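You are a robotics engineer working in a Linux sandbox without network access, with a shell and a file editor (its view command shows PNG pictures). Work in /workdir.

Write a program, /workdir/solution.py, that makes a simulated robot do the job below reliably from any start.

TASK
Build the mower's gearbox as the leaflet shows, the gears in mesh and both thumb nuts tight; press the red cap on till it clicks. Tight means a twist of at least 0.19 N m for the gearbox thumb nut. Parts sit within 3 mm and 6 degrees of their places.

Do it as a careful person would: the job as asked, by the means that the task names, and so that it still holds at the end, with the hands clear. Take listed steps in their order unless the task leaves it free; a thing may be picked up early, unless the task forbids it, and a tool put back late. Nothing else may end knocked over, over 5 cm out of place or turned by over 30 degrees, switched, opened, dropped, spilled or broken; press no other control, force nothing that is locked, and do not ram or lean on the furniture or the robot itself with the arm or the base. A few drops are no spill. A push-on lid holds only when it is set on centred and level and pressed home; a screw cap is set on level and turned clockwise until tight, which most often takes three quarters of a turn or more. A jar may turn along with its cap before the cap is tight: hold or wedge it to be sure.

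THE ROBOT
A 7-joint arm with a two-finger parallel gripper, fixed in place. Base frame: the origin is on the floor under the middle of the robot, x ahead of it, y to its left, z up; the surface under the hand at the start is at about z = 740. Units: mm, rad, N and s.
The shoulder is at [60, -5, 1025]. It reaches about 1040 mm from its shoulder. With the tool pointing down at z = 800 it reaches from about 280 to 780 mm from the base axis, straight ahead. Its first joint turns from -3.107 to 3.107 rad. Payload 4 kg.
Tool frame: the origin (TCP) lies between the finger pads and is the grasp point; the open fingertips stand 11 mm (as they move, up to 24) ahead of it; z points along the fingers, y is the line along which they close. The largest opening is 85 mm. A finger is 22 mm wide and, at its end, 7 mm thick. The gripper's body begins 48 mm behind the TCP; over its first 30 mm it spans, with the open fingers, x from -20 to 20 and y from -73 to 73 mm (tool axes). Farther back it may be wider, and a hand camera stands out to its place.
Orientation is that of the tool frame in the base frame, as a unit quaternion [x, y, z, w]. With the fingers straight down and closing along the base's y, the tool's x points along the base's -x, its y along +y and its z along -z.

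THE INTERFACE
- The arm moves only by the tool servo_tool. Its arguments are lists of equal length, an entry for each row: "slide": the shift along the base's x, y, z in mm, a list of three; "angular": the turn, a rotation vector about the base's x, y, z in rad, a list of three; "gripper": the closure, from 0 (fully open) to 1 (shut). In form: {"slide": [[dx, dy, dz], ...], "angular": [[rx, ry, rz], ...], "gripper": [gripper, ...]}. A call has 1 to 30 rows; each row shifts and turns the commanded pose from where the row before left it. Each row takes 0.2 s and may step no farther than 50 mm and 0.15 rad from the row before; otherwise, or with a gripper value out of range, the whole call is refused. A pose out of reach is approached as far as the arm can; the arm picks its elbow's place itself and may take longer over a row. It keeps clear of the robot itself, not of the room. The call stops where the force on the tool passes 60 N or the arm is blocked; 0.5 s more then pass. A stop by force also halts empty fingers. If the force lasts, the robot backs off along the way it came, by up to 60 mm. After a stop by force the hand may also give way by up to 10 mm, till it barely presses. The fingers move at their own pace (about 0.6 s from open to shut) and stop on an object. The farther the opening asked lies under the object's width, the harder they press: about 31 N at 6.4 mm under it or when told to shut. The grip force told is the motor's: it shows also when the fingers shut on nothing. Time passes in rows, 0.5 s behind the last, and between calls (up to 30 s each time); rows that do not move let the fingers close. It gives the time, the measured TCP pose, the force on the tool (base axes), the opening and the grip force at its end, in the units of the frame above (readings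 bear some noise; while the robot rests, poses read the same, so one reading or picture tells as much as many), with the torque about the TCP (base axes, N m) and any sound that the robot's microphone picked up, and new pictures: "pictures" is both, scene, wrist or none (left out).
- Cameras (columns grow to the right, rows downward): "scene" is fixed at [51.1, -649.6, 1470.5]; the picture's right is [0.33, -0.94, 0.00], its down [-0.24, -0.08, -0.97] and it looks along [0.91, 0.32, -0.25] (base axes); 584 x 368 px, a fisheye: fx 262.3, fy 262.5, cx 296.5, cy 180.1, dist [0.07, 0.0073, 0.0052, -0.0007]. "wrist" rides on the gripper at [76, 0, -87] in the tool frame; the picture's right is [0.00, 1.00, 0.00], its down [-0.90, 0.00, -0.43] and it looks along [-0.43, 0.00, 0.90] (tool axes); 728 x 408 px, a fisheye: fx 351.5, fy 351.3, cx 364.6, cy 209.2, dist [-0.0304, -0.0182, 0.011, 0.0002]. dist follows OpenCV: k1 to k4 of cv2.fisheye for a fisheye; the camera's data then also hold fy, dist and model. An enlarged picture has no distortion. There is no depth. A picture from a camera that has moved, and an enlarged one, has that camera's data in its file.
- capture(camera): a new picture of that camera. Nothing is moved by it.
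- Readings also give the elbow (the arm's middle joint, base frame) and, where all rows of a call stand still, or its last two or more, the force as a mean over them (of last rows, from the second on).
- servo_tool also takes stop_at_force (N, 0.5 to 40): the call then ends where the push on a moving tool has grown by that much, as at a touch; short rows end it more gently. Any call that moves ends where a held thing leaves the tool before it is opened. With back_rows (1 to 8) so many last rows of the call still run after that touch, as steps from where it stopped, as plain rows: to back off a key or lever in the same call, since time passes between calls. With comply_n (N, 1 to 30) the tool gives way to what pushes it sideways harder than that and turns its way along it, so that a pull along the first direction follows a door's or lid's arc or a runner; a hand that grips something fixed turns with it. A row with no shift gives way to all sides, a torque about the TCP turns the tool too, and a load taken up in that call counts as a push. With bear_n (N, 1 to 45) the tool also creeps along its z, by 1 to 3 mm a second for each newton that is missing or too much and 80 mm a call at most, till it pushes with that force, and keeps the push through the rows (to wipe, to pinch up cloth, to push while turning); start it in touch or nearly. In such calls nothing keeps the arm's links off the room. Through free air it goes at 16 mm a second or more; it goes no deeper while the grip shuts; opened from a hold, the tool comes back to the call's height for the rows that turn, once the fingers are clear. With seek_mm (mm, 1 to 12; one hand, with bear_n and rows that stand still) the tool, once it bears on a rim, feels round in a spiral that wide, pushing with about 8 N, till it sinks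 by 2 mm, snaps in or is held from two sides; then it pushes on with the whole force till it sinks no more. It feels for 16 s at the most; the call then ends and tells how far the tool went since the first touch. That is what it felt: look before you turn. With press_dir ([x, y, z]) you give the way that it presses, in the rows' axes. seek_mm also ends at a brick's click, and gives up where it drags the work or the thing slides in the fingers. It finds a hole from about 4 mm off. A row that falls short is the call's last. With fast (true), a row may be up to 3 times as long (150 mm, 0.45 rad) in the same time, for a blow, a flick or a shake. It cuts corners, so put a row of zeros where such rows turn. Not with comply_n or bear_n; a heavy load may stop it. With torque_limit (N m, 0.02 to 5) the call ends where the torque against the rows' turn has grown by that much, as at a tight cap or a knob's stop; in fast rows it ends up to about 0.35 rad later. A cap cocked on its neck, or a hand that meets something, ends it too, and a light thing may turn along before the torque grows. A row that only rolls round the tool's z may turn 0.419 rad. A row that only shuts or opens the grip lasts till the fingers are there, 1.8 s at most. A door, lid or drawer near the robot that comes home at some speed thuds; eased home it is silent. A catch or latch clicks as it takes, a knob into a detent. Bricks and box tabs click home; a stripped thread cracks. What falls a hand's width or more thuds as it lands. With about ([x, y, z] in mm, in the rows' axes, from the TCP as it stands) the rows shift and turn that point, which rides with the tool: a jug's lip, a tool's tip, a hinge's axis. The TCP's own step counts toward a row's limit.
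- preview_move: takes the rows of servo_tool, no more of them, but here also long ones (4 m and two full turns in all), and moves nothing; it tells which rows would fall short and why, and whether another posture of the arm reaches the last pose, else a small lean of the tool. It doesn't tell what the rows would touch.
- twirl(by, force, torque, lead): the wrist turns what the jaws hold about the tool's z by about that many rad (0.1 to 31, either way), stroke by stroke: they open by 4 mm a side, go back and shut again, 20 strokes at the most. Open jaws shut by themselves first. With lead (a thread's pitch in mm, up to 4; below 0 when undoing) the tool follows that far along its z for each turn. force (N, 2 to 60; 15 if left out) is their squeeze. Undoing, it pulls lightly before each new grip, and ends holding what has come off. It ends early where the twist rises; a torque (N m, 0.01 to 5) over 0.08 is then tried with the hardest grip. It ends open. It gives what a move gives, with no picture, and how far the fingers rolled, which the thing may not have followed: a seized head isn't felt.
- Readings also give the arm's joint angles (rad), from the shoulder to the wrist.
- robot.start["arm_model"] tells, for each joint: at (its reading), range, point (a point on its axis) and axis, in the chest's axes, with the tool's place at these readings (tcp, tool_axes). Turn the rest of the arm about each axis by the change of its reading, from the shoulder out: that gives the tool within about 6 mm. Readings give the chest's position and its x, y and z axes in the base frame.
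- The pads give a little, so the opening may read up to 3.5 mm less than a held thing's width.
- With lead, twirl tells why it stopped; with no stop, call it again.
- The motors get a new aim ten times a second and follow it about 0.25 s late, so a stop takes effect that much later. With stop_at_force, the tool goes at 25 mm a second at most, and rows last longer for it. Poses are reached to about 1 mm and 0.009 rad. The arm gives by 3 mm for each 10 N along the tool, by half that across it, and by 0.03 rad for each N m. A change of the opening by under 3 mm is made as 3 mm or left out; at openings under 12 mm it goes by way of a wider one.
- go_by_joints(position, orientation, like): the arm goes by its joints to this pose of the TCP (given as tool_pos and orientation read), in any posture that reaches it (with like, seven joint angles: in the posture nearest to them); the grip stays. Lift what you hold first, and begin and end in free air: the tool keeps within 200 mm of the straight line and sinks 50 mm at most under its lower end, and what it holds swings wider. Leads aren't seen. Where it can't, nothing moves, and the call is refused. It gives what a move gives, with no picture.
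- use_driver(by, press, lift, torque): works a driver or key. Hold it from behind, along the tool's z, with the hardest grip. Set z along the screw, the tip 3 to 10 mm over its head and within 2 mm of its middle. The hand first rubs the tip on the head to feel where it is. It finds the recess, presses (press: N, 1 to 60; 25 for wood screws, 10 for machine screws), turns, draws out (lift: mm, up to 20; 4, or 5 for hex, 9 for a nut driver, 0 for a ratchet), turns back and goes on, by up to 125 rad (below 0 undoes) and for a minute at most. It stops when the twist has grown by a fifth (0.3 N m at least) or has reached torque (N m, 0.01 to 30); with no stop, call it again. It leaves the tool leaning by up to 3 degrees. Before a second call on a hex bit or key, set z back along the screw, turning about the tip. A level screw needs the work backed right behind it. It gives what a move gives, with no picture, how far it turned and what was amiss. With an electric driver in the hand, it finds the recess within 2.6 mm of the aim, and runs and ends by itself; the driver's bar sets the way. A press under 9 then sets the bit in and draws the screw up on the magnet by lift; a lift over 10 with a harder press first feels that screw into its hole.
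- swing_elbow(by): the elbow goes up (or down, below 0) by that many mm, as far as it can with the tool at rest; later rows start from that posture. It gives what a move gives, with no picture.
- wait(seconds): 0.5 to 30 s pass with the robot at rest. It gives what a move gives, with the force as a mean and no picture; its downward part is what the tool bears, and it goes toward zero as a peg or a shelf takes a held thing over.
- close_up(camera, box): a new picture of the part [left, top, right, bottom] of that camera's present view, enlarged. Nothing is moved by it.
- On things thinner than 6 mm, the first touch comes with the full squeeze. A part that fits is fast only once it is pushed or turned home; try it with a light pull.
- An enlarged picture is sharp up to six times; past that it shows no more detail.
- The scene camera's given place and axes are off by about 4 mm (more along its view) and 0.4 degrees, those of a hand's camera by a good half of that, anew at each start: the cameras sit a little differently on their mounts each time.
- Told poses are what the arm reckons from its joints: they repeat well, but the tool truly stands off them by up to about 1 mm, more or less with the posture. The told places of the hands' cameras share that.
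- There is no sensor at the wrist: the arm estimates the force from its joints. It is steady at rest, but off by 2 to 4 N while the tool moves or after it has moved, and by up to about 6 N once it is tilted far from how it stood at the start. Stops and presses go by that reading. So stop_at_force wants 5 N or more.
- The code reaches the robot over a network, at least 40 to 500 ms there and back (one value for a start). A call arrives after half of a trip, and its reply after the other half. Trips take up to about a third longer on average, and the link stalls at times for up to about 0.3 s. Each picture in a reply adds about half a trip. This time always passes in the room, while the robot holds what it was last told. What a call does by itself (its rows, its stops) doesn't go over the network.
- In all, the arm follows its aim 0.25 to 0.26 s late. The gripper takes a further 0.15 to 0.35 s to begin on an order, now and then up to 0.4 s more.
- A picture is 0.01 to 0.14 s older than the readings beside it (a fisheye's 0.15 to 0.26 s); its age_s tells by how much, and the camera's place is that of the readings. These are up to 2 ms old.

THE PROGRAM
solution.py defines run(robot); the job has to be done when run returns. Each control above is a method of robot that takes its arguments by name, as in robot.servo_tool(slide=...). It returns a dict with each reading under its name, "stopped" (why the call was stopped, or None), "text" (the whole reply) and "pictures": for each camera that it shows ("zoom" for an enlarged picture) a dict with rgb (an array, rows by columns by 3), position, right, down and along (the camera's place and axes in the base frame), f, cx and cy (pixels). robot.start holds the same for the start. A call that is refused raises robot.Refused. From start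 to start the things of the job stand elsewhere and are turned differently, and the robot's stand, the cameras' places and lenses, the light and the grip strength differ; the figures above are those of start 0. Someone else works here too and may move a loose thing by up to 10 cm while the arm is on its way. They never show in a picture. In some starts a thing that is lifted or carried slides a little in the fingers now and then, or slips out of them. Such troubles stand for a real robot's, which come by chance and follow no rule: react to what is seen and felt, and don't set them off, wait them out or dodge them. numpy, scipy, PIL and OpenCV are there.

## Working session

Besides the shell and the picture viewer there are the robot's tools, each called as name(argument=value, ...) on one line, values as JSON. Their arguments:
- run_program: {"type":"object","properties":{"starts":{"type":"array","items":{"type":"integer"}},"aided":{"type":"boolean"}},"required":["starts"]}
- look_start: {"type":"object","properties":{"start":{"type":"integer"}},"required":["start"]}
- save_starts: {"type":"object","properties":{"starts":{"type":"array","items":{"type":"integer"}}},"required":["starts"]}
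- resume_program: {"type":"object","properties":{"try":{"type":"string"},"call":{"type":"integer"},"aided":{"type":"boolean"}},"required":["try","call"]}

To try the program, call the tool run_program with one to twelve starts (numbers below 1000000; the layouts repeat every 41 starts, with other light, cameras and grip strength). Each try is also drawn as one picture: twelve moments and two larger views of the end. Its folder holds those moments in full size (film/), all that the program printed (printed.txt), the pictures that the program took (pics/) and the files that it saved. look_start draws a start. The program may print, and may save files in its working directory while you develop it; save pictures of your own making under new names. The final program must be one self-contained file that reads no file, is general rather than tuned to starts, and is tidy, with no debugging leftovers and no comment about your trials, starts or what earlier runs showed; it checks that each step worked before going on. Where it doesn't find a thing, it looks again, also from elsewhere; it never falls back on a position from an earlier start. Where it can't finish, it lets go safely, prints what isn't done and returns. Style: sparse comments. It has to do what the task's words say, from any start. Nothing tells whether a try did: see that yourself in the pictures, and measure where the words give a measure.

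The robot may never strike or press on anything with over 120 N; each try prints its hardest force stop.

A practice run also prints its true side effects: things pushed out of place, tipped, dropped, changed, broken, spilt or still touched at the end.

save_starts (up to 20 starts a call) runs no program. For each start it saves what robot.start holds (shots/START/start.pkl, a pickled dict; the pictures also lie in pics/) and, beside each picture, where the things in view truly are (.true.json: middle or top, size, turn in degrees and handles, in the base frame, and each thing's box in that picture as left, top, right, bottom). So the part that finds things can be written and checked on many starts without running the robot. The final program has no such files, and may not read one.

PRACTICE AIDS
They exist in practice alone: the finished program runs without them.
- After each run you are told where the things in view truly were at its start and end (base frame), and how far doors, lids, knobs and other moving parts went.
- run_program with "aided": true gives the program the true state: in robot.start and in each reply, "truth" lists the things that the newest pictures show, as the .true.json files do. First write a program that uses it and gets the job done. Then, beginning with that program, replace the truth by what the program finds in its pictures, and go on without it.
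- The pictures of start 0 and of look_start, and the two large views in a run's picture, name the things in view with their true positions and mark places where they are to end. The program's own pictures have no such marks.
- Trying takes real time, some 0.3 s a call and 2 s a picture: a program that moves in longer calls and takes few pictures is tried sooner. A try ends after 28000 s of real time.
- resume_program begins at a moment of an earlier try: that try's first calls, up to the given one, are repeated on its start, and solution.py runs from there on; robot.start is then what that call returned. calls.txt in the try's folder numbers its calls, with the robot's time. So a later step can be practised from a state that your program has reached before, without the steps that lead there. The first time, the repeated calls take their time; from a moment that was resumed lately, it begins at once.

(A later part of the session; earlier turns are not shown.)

View /workdir/runs/004_start1/film.png

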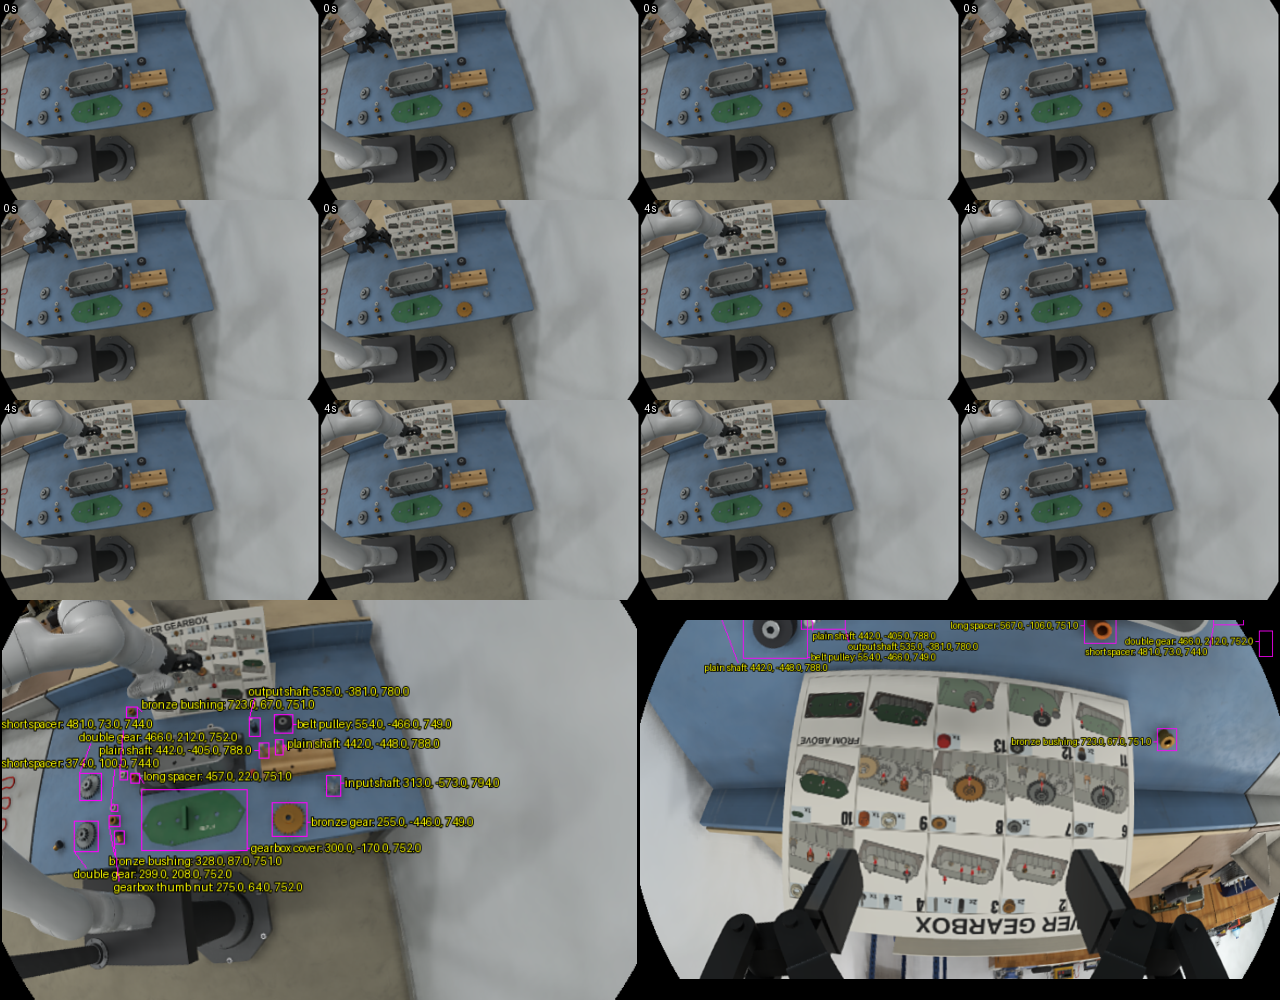

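```bash
cd /workdir; cat > solution.py <<'E'
import numpy as np
from scipy.spatial.transform import Rotation as Rot
def run(robot):
    st={'r':robot.start}
    def go(p,R,g=0):
        r=st['r']
        p0=np.array(r['tool_pos']);R0=Rot.from_quat(r['orientation'])
        d=np.array(p)-p0; w=(R*R0.inv()).as_rotvec()
        n=int(max(np.linalg.norm(d)/45,np.linalg.norm(w)/0.14))+1
        st['r']=robot.servo_tool(slide=[(d/n).tolist()]*n,angular=[(w/n).tolist()]*n,gripper=[g]*n)
    down=Rot.from_quat([0,1,0,0])
    go([560,-250,1080],Rot.from_rotvec([0,-0.65,0])*down)
    r=robot.capture(camera='wrist')
    for y in (20,110,200):
        for x in (180,290,400,):
            r=robot.close_up(camera='wrist',box=[x,y,x+140,y+120])
E
```

```text
(no output)
```

run_program(starts=[1], aided=true)

```text
start 1: the program ran to its end; ended at 7 s after 11 calls; force stops 0; side effects: none; picture: runs/005_start1/film.png
truly, at the start (base frame, mm): bronze bushing middle [328.0, 87.0, 751.0], turned 91.0 degrees; plain shaft middle [442.0, -405.0, 788.0], turned -90.0 degrees; dowel pin middle [459.0, -646.0, 754.0], turned 166.0 degrees; bronze bushing middle [723.0, 67.0, 751.0], turned 74.0 degrees; plain shaft middle [442.0, -448.0, 788.0], turned -90.0 degrees; dowel pin middle [390.0, -133.0, 754.0], turned 23.0 degrees; short spacer middle [374.0, 100.0, 744.0], turned -46.0 degrees; double gear middle [466.0, 212.0, 752.0], turned 51.0 degrees; long spacer middle [457.0, 22.0, 751.0], turned -138.0 degrees; long spacer middle [567.0, -106.0, 751.0], turned -140.0 degrees; double gear middle [299.0, 208.0, 752.0], turned -13.0 degrees; short spacer middle [481.0, 73.0, 744.0], turned -146.0 degrees; input shaft middle [313.0, -573.0, 794.0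], turned 155.0 degrees; output shaft middle [535.0, -381.0, 780.0], turned 119.0 degrees; bronze gear middle [255.0, -446.0, 749.0], turned -95.0 degrees; gearbox cover middle [300.0, -170.0, 752.0], turned -90.0 degrees
truly, at the end (base frame, mm): bronze bushing middle [328.0, 87.0, 751.0], turned 91.0 degrees; plain shaft middle [442.0, -405.0, 788.0], turned -90.0 degrees; bronze bushing middle [723.0, 67.0, 751.0], turned 74.0 degrees; plain shaft middle [442.0, -448.0, 788.0], turned -90.0 degrees; short spacer middle [374.0, 100.0, 744.0], turned -46.0 degrees; double gear middle [466.0, 212.0, 752.0], turned 51.0 degrees; long spacer middle [457.0, 22.0, 751.0], turned -138.0 degrees; long spacer middle [567.0, -106.0, 751.0], turned -140.0 degrees; double gear middle [299.0, 208.0, 752.0], turned -13.0 degrees; short spacer middle [481.0, 73.0, 744.0], turned -146.0 degrees; input shaft middle [313.0, -573.0, 794.0], turned 155.0 degrees; output shaft middle [535.0, -381.0, 780.0], turned 119.0 degrees; bronze gear middle [255.0, -446.0, 749.0], turned -95.0 degrees; gearbox cover middle [300.0, -170.0, 752.0], turned -90.0 degrees; belt pulley middle [554.0, -466.0, 749.0], turned -147.0 degrees; gearbox thumb nut middle [275.0, 64.0, 752.0], turned -165.0 degrees
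```

```bash
cd /workdir; python3 -c "
import cv2,numpy as np,glob
f=sorted(glob.glob('runs/005_start1/pics/*zoom.png'))
ims=[cv2.imread(x) for x in f]
print([i.shape for i in ims])
ims=[cv2.resize(cv2.rotate(i,cv2.ROTATE_180),(640,640)) for i in ims[::-1]]
cv2.imwrite('dev/leaf.png',np.vstack([np.hstack(ims[i:i+3]) for i in (0,3,6)]))
"
```

```text
[(728, 728, 3), (728, 728, 3), (728, 728, 3), (728, 728, 3), (728, 728, 3), (728, 728, 3), (728, 728, 3), (728, 728, 3), (728, 728, 3)]
```

View /workdir/dev/leaf.png

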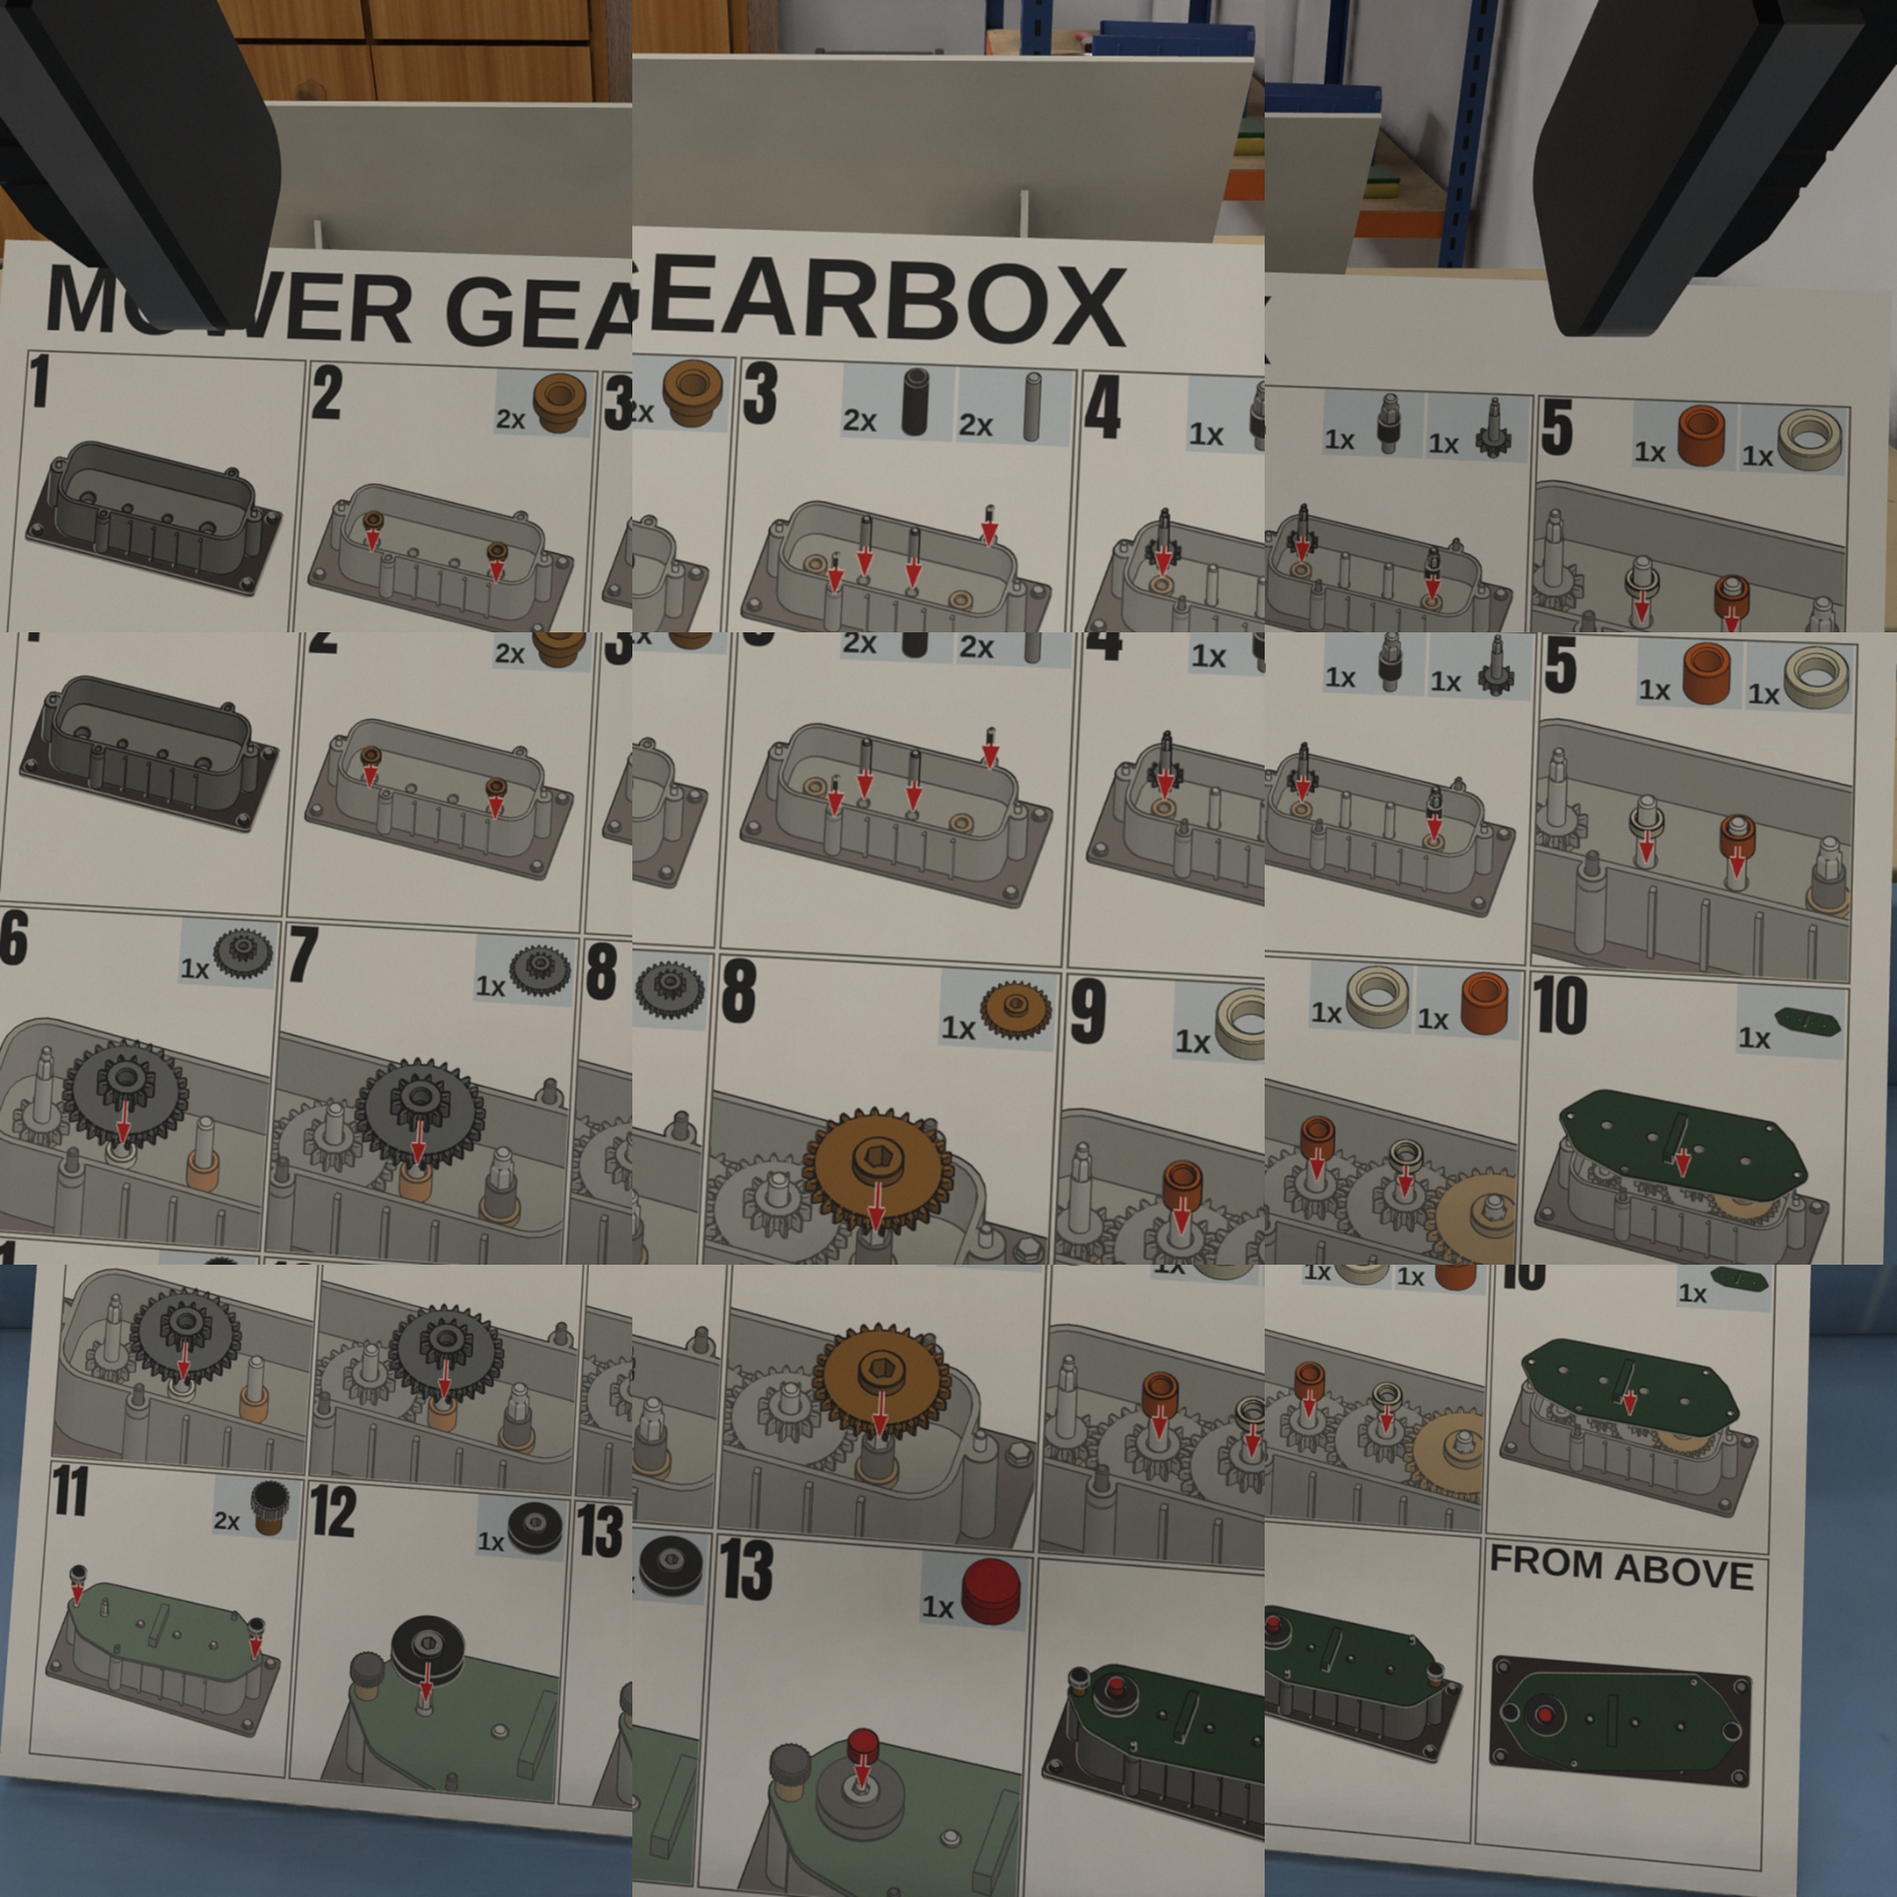

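```bash
cd /workdir; python3 -c "import matplotlib; print(matplotlib.__version__)"; python3 -c "
import json,collections,numpy as np,cv2
img=np.full((1000,1900,3),255,np.uint8)
cols={'bronze bushing':(0,140,200),'plain shaft':(128,128,128),'short spacer':(200,200,0),'double gear':(60,60,60),'long spacer':(0,80,255),'input shaft':(255,0,0),'output shaft':(255,0,255),'bronze gear':(0,200,200),'gearbox cover':(0,160,0),'belt pulley':(100,0,100),'gearbox thumb nut':(0,0,255),'dowel pin':(0,0,0)}
for s in range(30):
    seen={}
    for c in ['scene','wrist']:
        d=json.load(open(f'shots/{s}/pics/000_{c}.true.json'))
        for t in d['things']:
            seen[(t['name'],tuple(t['centre']))]=t
    cov=[t for t in seen.values() if t['name']=='gearbox cover'][0]
    a=np.radians(cov['yaw']+90); R=np.array([[np.cos(a),np.sin(a)],[-np.sin(a),np.cos(a)]])
    rs=[np.hypot(*t['centre'][:2]) for t in seen.values()]
    inp=[t for t in seen.values() if t['name']=='input shaft'][0]
    print(s,cov['centre'],cov['yaw'],(R@cov['centre'][:2]).round(),'r range',round(min(rs)),round(max(rs)),'input',inp['centre'],inp['tilt'],inp['yaw'],[ (t['name'],t['centre']) for t in seen.values() if t['foot_top_z'][0]==748 and t['name']!='plain shaft'])
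    for t in seen.values():
        p=np.array(t['centre'][:2]); q=R@p
        cv2.circle(img,(int(500-p[1]*0.5),int(800-p[0]*0.5)),3,cols[t['name']],-1)
        q=R@(p-cov['centre'][:2])
        cv2.circle(img,(int(1400-q[1]*0.8),int(800-q[0]*0.8)),3,cols[t['name']],-1)
cv2.circle(img,(500,800),390,(0,0,0),1);cv2.circle(img,(500,800),140,(0,0,0),1)
for i,(n,c) in enumerate(cols.items()): cv2.putText(img,n,(20,20+20*i),0,0.6,c,2)
cv2.imwrite('dev/scatter.png',img)
"
```

```text
0 [341.0, 219.0, 752.0] -43.0 [ 393. -100.] r range 405 866 input [860.0, 99.0, 794.0] 0 -156.0 []
1 [300.0, -170.0, 752.0] -90.0 [ 300. -170.] r range 339 792 input [313.0, -573.0, 794.0] 0 155.0 []
2 [403.0, 155.0, 752.0] -40.0 [ 378. -209.] r range 358 883 input [757.0, -151.0, 794.0] 0 -159.0 []
3 [355.0, 351.0, 752.0] -44.0 [499. -12.] r range 499 913 input [694.0, 324.0, 794.0] 0 116.0 []
4 [350.0, -20.0, 752.0] -90.0 [350. -20.] r range 351 747 input [407.0, -520.0, 794.0] 0 -57.0 []
5 [356.0, -183.0, 752.0] -90.0 [ 356. -183.] r range 324 839 input [674.0, -499.0, 794.0] 0 157.0 [('output shaft', [454.0, -314.0, 788.0])]
6 [363.0, -96.0, 752.0] -89.0 [ 361. -102.] r range 308 745 input [390.0, -424.0, 794.0] 0 -104.0 [('dowel pin', [459.0, -98.0, 762.0])]
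7 [363.0, 211.0, 752.0] -41.0 [ 397. -136.] r range 333 827 input [663.0, 197.0, 802.0] 0 -177.0 [('input shaft', [663.0, 197.0, 802.0])]
8 [341.0, -53.0, 752.0] 87.0 [-343.   35.] r range 316 767 input [596.0, -403.0, 794.0] 0 -144.0 []
9 [393.0, 193.0, 752.0] -42.0 [ 406. -163.] r range 401 896 input [666.0, -134.0, 794.0] 0 110.0 []
10 [349.0, -126.0, 752.0] -93.0 [ 355. -108.] r range 330 801 input [460.0, -656.0, 755.0] 103 163.0 []
11 [322.0, 313.0, 752.0] 138.0 [-448.   30.] r range 449 800 input [727.0, 3.0, 794.0] 0 -24.0 []
12 [233.0, -262.0, 752.0] -135.0 [350. -21.] r range 251 755 input [307.0, -690.0, 794.0] 0 -23.0 [('dowel pin', [276.0, -356.0, 762.0])]
13 [335.0, 240.0, 752.0] -110.0 [233. 340.] r range 327 893 input [399.0, -193.0, 794.0] 0 20.0 []
14 [334.0, -359.0, 752.0] -134.0 [490. -26.] r range 490 875 input [32.0, -654.0, 755.0] 103 -126.0 []
15 [202.0, -313.0, 752.0] -137.0 [367. -66.] r range 373 838 input [199.0, -694.0, 794.0] 0 39.0 []
16 [351.0, -41.0, 752.0] -96.0 [353.  -4.] r range 353 747 input [379.0, -476.0, 794.0] 0 131.0 []
17 [342.0, 260.0, 752.0] -46.0 [427. -51.] r range 379 845 input [588.0, -32.0, 794.0] 0 121.0 []
18 [176.0, -289.0, 752.0] -129.0 [ 319. -114.] r range 338 800 input [206.0, -595.0, 802.0] 0 97.0 [('input shaft', [206.0, -595.0, 802.0])]
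19 [394.0, -9.0, 752.0] -91.0 [394.  -2.] r range 394 772 input [401.0, -357.0, 794.0] 0 168.0 []
20 [368.0, -37.0, 752.0] -94.0 [370. -11.] r range 370 785 input [426.0, -489.0, 794.0] 0 95.0 []
21 [392.0, 225.0, 752.0] -45.0 [ 436. -118.] r range 452 872 input [676.0, 410.0, 773.0] 59 -30.0 [('output shaft', [577.0, 243.0, 788.0])]
22 [315.0, 225.0, 752.0] -58.0 [386.  24.] r range 387 797 input [610.0, -108.0, 794.0] 0 -39.0 [('dowel pin', [412.0, 306.0, 762.0])]
23 [435.0, -222.0, 752.0] -131.0 [474. 118.] r range 378 933 input [79.0, -466.0, 794.0] 0 42.0 []
24 [300.0, -170.0, 752.0] -90.0 [ 300. -170.] r range 306 702 input [507.0, -486.0, 794.0] 0 85.0 []
25 [263.0, -275.0, 752.0] -136.0 [381.  -2.] r range 381 822 input [35.0, -493.0, 794.0] 0 -66.0 []
26 [474.0, -20.0, 752.0] -94.0 [474.  13.] r range 474 879 input [485.0, -571.0, 794.0] 0 -118.0 []
27 [375.0, 275.0, 752.0] -45.0 [460. -71.] r range 465 820 input [646.0, 96.0, 755.0] 103 -33.0 []
28 [423.0, 213.0, 752.0] -51.0 [ 463. -101.] r range 474 795 input [785.0, 127.0, 794.0] 0 -70.0 []
29 [302.0, -77.0, 752.0] -85.0 [ 294. -103.] r range 312 755 input [329.0, -494.0, 755.0] 103 -82.0 []Traceback (most recent call last):
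  File "<string>", line 1, in <module>
    import matplotlib; print(matplotlib.__version__)
    ^^^^^^^^^^^^^^^^^
ModuleNotFoundError: No module named 'matplotlib'
```

View /workdir/dev/scatter.png

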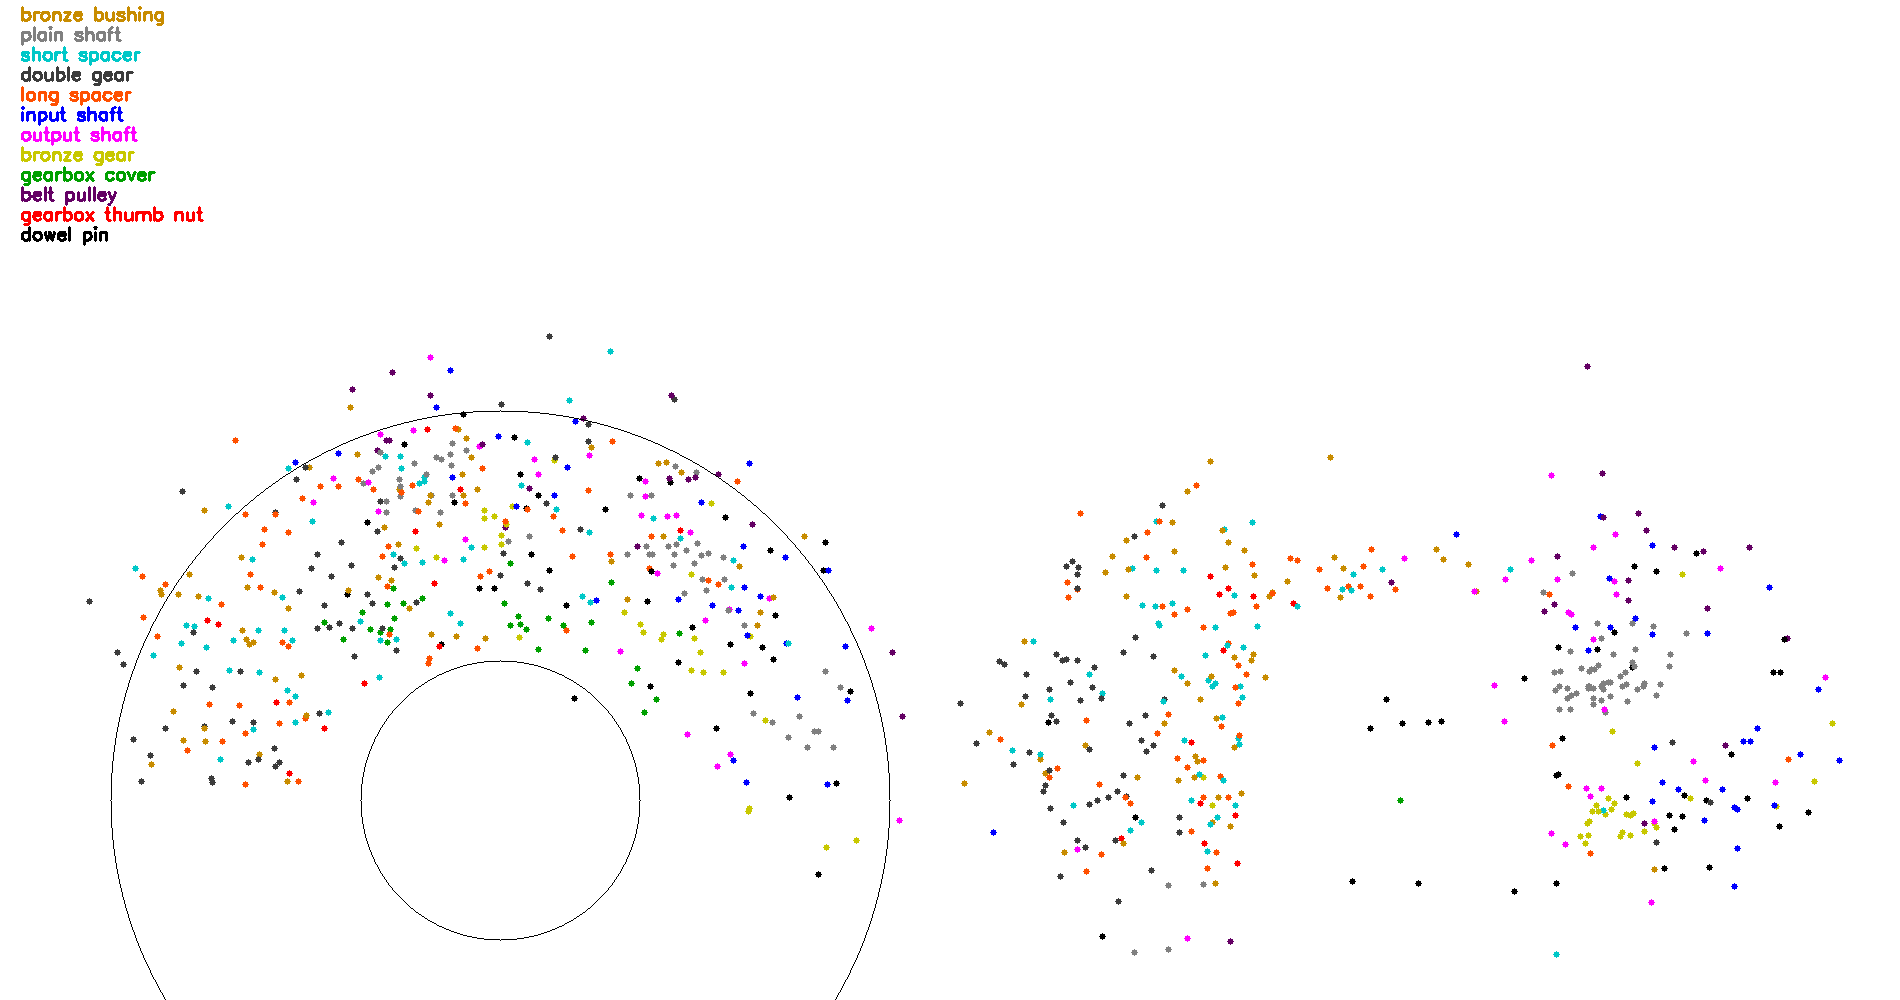

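```bash
cd /workdir; python3 -c "
import cv2,numpy as np,pickle
def m(name,ss,cam):
    ims=[]
    for s in ss:
        st=pickle.load(open(f'shots/{s}/start.pkl','rb'))
        im=st['pictures'][cam]['rgb'][:,:,::-1].copy()
        cv2.putText(im,str(s),(10,30),0,1,(0,0,255),2)
        ims.append(im)
    cv2.imwrite(f'dev/{name}.png',np.vstack([np.hstack(ims[i:i+2]) for i in range(0,len(ims),2)]))
m('a',[6,7,10,13,21,22,27,29],'wrist')
m('b',[8,13,14,21,23,26],'scene')
"
```

```text
(no output)
```

View /workdir/dev/a.png

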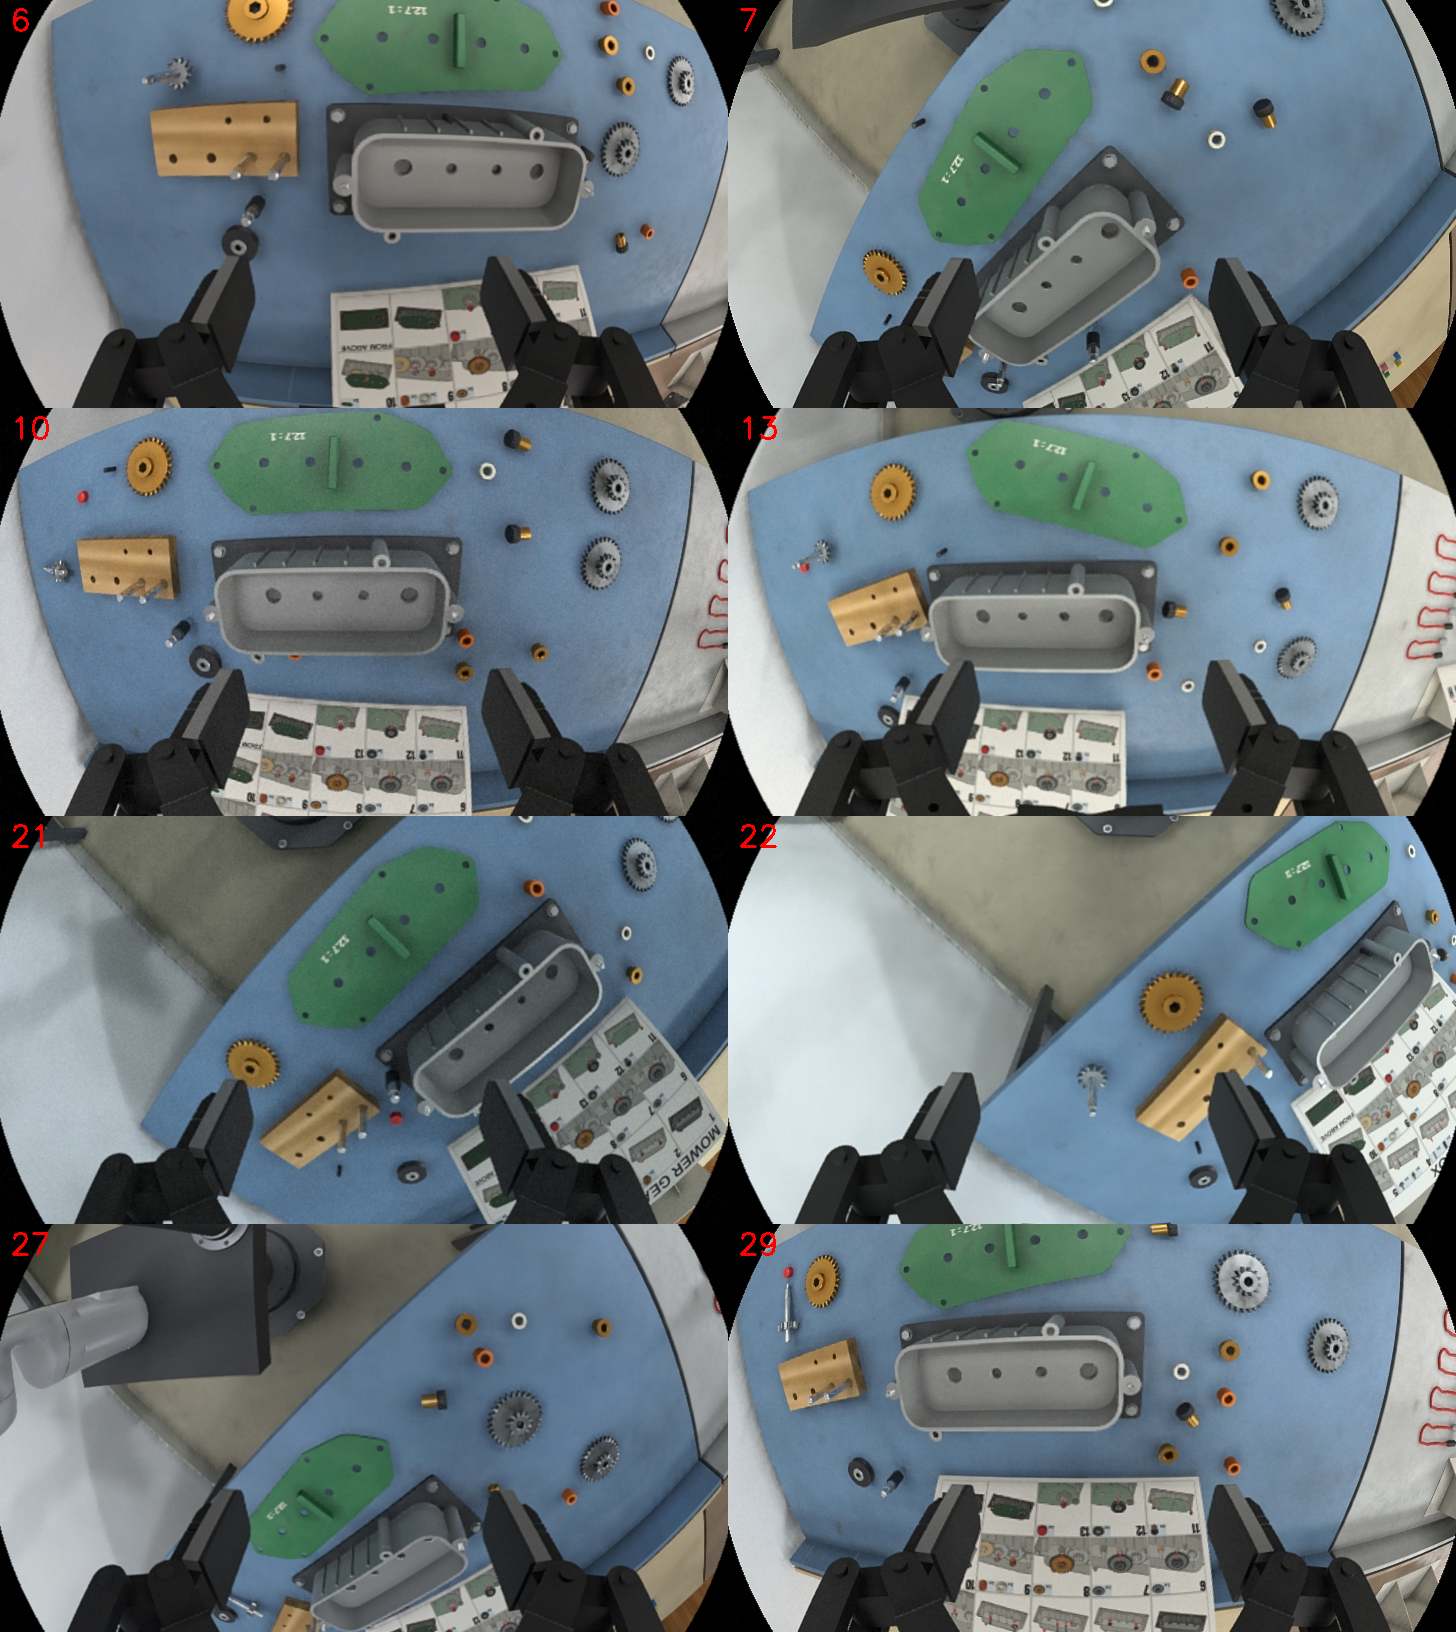

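View /workdir/dev/b.png

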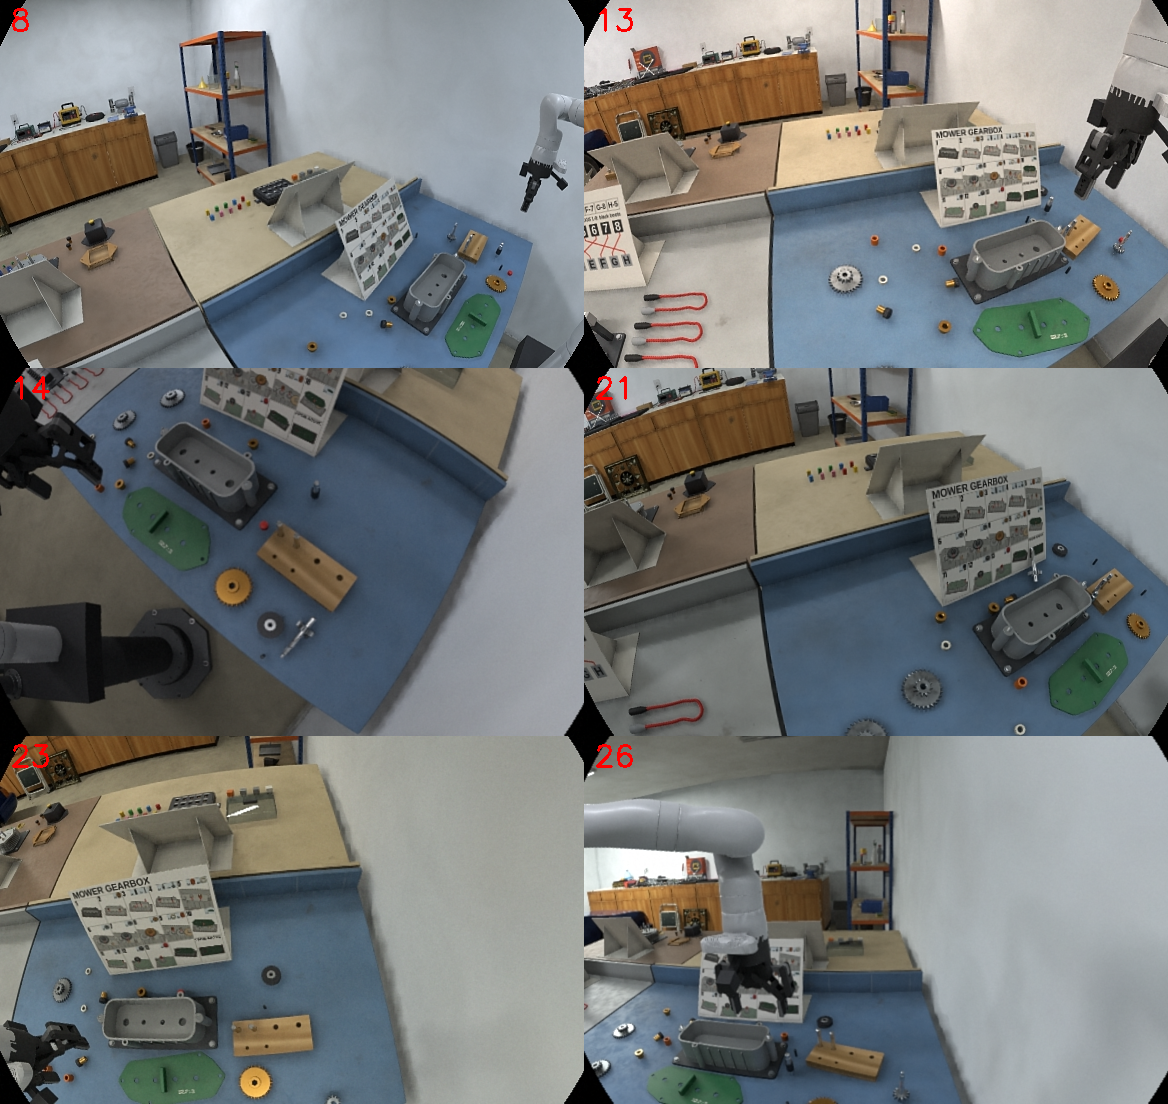

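```bash
cd /workdir; cat > dev/xlib.py <<'E'
import numpy as np, cv2, pickle, json
from scipy.spatial.transform import Rotation as Rot
DOWN=Rot.from_quat([0,1,0,0])
def ori(yaw,pitch=0,roll=0):
    # tool x (camera side) points along base direction `yaw`; pitch>0 turns the view toward straight down
    return Rot.from_rotvec([0,0,yaw+np.pi])*DOWN*Rot.from_rotvec([0,pitch,0])*Rot.from_rotvec([roll,0,0])
class X:
    def __init__(s,robot):
        s.robot=robot; s.r=robot.start; s.g=0; s.log=[]
    def pose(s): return np.array(s.r['tool_pos']),Rot.from_quat(s.r['orientation'])
    def go(s,p,R=None,g=None,step=45,**k):
        p0,R0=s.pose()
        if R is None: R=R0
        if g is not None: s.g=g
        d=np.array(p,float)-p0; w=(R*R0.inv()).as_rotvec()
        n=int(max(np.linalg.norm(d)/step,np.linalg.norm(w)/0.14))+1
        m=n
        while m>0:
            q=min(m,30); m-=q
            s.r=s.robot.servo_tool(slide=[(d/n).tolist()]*q,angular=[(w/n).tolist()]*q,gripper=[s.g]*q,**k)
        s.show('go',p)
        return s.r
    def show(s,tag,p=None):
        r=s.r
        print(tag,None if p is None else np.round(p,1),'t',r['time'],r['tool_pos'],r['orientation'],'F',r['wrist_force'],'T',r['wrist_torque'],'w',r['grip_width'],r['finger_force'],r['joint angles'],r['stopped'])
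    def jgo(s,p,R,**k):
        s.r=s.robot.go_by_joints(position=list(map(float,p)),orientation=R.as_quat().tolist(),**k); s.show('jgo',p)
    def campose(s,target,dist,yaw,pitch):
        R=ori(yaw,pitch)
        along=R.apply([-0.43,0,0.903])
        cam=np.array(target)-along*dist
        return cam-R.apply([76,0,-87]),R
    def zoom(s,target,rad):
        p,R=s.pose()
        c=R.inv().apply(np.array(target)-p)-[76,0,-87]
        v=np.array([c[1],c@[-0.903,0,-0.43],c@[-0.43,0,0.903]])
        th=np.arctan2(np.hypot(v[0],v[1]),v[2]); td=th*(1-0.0304*th**2-0.0182*th**4+0.011*th**6)
        u=v[:2]/max(np.hypot(v[0],v[1]),1e-9)*td*351.5+[364.6,209.2]
        h=rad/np.linalg.norm(v)*351.5
        box=[int(max(0,u[0]-h)),int(max(0,u[1]-h)),int(min(728,u[0]+h)),int(min(408,u[1]+h))]
        r=s.robot.close_up(camera='wrist',box=box)
        print('zoom',box,r['text'])
        return r
E
cat > dev/e1.py <<'E'
def run(robot):
    x=X(robot)
    H=np.array([470,-170,790.])
    x.go([480,-170,1100],ori(np.pi/2))
    for yaw in (np.pi/2,0.01,-np.pi/2):
        x.go(x.pose()[0]*[1,1,0]+[0,0,1100],ori(yaw))
        for dy in (0,-110,110):
            T=H+[0,dy,0]
            p,R=x.campose(T,330 if dy==0 else 220,yaw,0.2)
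            x.go(p,R)
            if dy==0: robot.capture(camera='wrist')
            x.zoom(T,180 if dy==0 else 85)
E
cat dev/xlib.py dev/e1.py > solution.py
```

```text
(no output)
```

run_program(starts=[24], aided=true)

```text
start 24: the program ran to its end; ended at 23 s after 25 calls; force stops 0; side effects: none; picture: runs/006_start24/film.png
truly, at the start (base frame, mm): bronze bushing middle [420.0, 303.0, 751.0], turned 139.0 degrees; plain shaft middle [413.0, -369.0, 788.0], turned -82.0 degrees; dowel pin middle [214.0, -501.0, 754.0], turned 158.0 degrees; bronze bushing middle [622.0, 45.0, 751.0], turned -2.0 degrees; plain shaft middle [419.0, -412.0, 788.0], turned -82.0 degrees; dowel pin middle [306.0, -525.0, 754.0], turned -80.0 degrees; short spacer middle [582.0, -112.0, 744.0], turned -121.0 degrees; double gear middle [598.0, 239.0, 752.0], turned 60.0 degrees; long spacer middle [558.0, -10.0, 751.0], turned -57.0 degrees; long spacer middle [303.0, 45.0, 751.0], turned -163.0 degrees; double gear middle [396.0, 168.0, 752.0], turned -22.0 degrees; short spacer middle [357.0, 280.0, 744.0], turned -130.0 degrees; input shaft middle [507.0, -486.0, 794.0], turned 85.0 degrees; output shaft middle [273.0, -488.0, 780.0], turned -48.0 degrees; bronze gear middle [256.0, -406.0, 749.0], turned -3.0 degrees; gearbox cover middle [300.0, -170.0, 752.0], turned -90.0 degrees
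truly, at the end (base frame, mm): bronze bushing middle [420.0, 303.0, 751.0], turned 139.0 degrees; plain shaft middle [413.0, -369.0, 788.0], turned -82.0 degrees; bronze bushing middle [622.0, 45.0, 751.0], turned -2.0 degrees; plain shaft middle [419.0, -412.0, 788.0], turned -82.0 degrees; short spacer middle [582.0, -112.0, 744.0], turned -121.0 degrees; double gear middle [598.0, 239.0, 752.0], turned 60.0 degrees; long spacer middle [558.0, -10.0, 751.0], turned -57.0 degrees; long spacer middle [303.0, 45.0, 751.0], turned -163.0 degrees; double gear middle [396.0, 168.0, 752.0], turned -22.0 degrees; short spacer middle [357.0, 280.0, 744.0], turned -130.0 degrees; output shaft middle [273.0, -488.0, 780.0], turned -48.0 degrees; bronze gear middle [256.0, -406.0, 749.0], turned -3.0 degrees; gearbox cover middle [300.0, -170.0, 752.0], turned -90.0 degrees; belt pulley middle [523.0, -417.0, 749.0], turned 168.0 degrees; gearbox thumb nut middle [445.0, 36.0, 752.0], turned -155.0 degrees; gearbox thumb nut middle [555.0, 71.0, 752.0], turned 91.0 degrees
s own
go [ 470.  -284.   903.1] t 6.3 [471.6, -236.2, 962.7] [0.655, 0.753, 0.048, -0.047] F [1.2, 1.0, 0.9] T [-0.23, 0.29, -0.01] w 85.1 0.0 [0.086, 1.206, 1.902, 1.477, -1.216, 2.049, -3.058] None
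zoom [249, 129, 456, 336] 3.23 times; it has an f, cx and cy of its own
go [470.  -64.  903.1] t 7.3 [470.1, -212.9, 954.8] [0.661, 0.747, 0.053, -0.049] F [0.3, 0.1, 0.5] T [-0.15, 0.16, -0.03] w 85.1 0.1 [0.141, 1.213, 1.908, 1.545, -1.208, 2.04, -3.067] None
zoom [278, 0, 493, 99] 2.78 times; it has an f, cx and cy of its own
go [ 470.1 -212.9 1100. ] t 8.3 [468.2, -212.7, 954.4] [0.661, 0.747, 0.053, -0.048] F [1.3, 0.2, 1.0] T [-0.17, 0.25, 0.04] w 85.1 0.1 [0.138, 1.223, 1.922, 1.55, -1.213, 2.051, -3.058] None
go [ 492.7 -169.8 1009.9] t 9.1 [468.2, -212.7, 954.5] [0.665, 0.744, 0.052, -0.044] F [1.4, 0.0, 1.7] T [-0.16, 0.25, 0.04] w 85.1 0.1 [0.145, 1.223, 1.927, 1.559, -1.215, 2.046, -3.063] None
zoom [127, 0, 610, 370] 1.00 times; it has an f, cx and cy of its own
go [ 466.  -280.   903.1] t 10.2 [467.2, -213.1, 954.4] [0.666, 0.742, 0.055, -0.043] F [0.6, 0.8, 1.9] T [-0.3, 0.12, 0.09] w 85.1 0.1 [0.141, 1.22, 1.925, 1.566, -1.215, 2.044, -3.06] None
zoom [252, 161, 456, 366] 3.18 times; it has an f, cx and cy of its own
go [466.  -60.  903.1] t 11.2 [465.9, -213.0, 954.1] [0.669, 0.74, 0.055, -0.044] F [0.4, -0.7, 0.0] T [-0.04, 0.13, 0.04] w 85.1 0.0 [0.143, 1.222, 1.927, 1.571, -1.213, 2.044, -3.063] None
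zoom [277, 0, 493, 98] 2.77 times; it has an f, cx and cy of its own
go [ 465.9 -213.  1100. ] t 16.4 [466.3, -212.4, 1099.4] [0.709, -0.705, -0.002, 0.001] F [0.3, -0.9, 0.9] T [0.05, 0.14, -0.02] w 85.1 0.1 [0.192, 0.517, 1.192, 1.279, -0.475, 1.649, -0.654] None
go [ 470.  -192.7 1009.9] t 17.8 [469.3, -193.5, 1010.0] [-0.703, 0.704, -0.07, -0.07] F [-0.2, -1.0, 0.7] T [0.17, -0.02, 0.0] w 85.1 0.1 [0.489, 0.555, 1.279, 1.628, -0.403, 1.222, -0.747] None
zoom [172, 18, 555, 401] 1.45 times; it has an f, cx and cy of its own
go [ 470.  -276.   903.1] t 19.7 [470.4, -275.5, 902.8] [-0.703, 0.704, -0.072, -0.07] F [1.7, 1.2, 2.2] T [-0.11, 0.31, 0.07] w 85.1 0.1 [0.168, 0.71, 1.072, 1.709, -0.574, 0.967, -0.522] None
zoom [229, 72, 501, 344] 2.37 times; it has an f, cx and cy of its own
go [470.  -56.  903.1] t 22.3 [470.3, -56.2, 903.5] [-0.703, 0.704, -0.073, -0.069] F [0.7, -0.3, 1.1] T [0.02, 0.09, 0.02] w 85.1 0.1 [0.798, 0.675, 1.23, 1.888, -0.539, 0.984, -0.946] None
zoom [230, 74, 501, 344] 2.38 times; it has an f, cx and cy of its own
```

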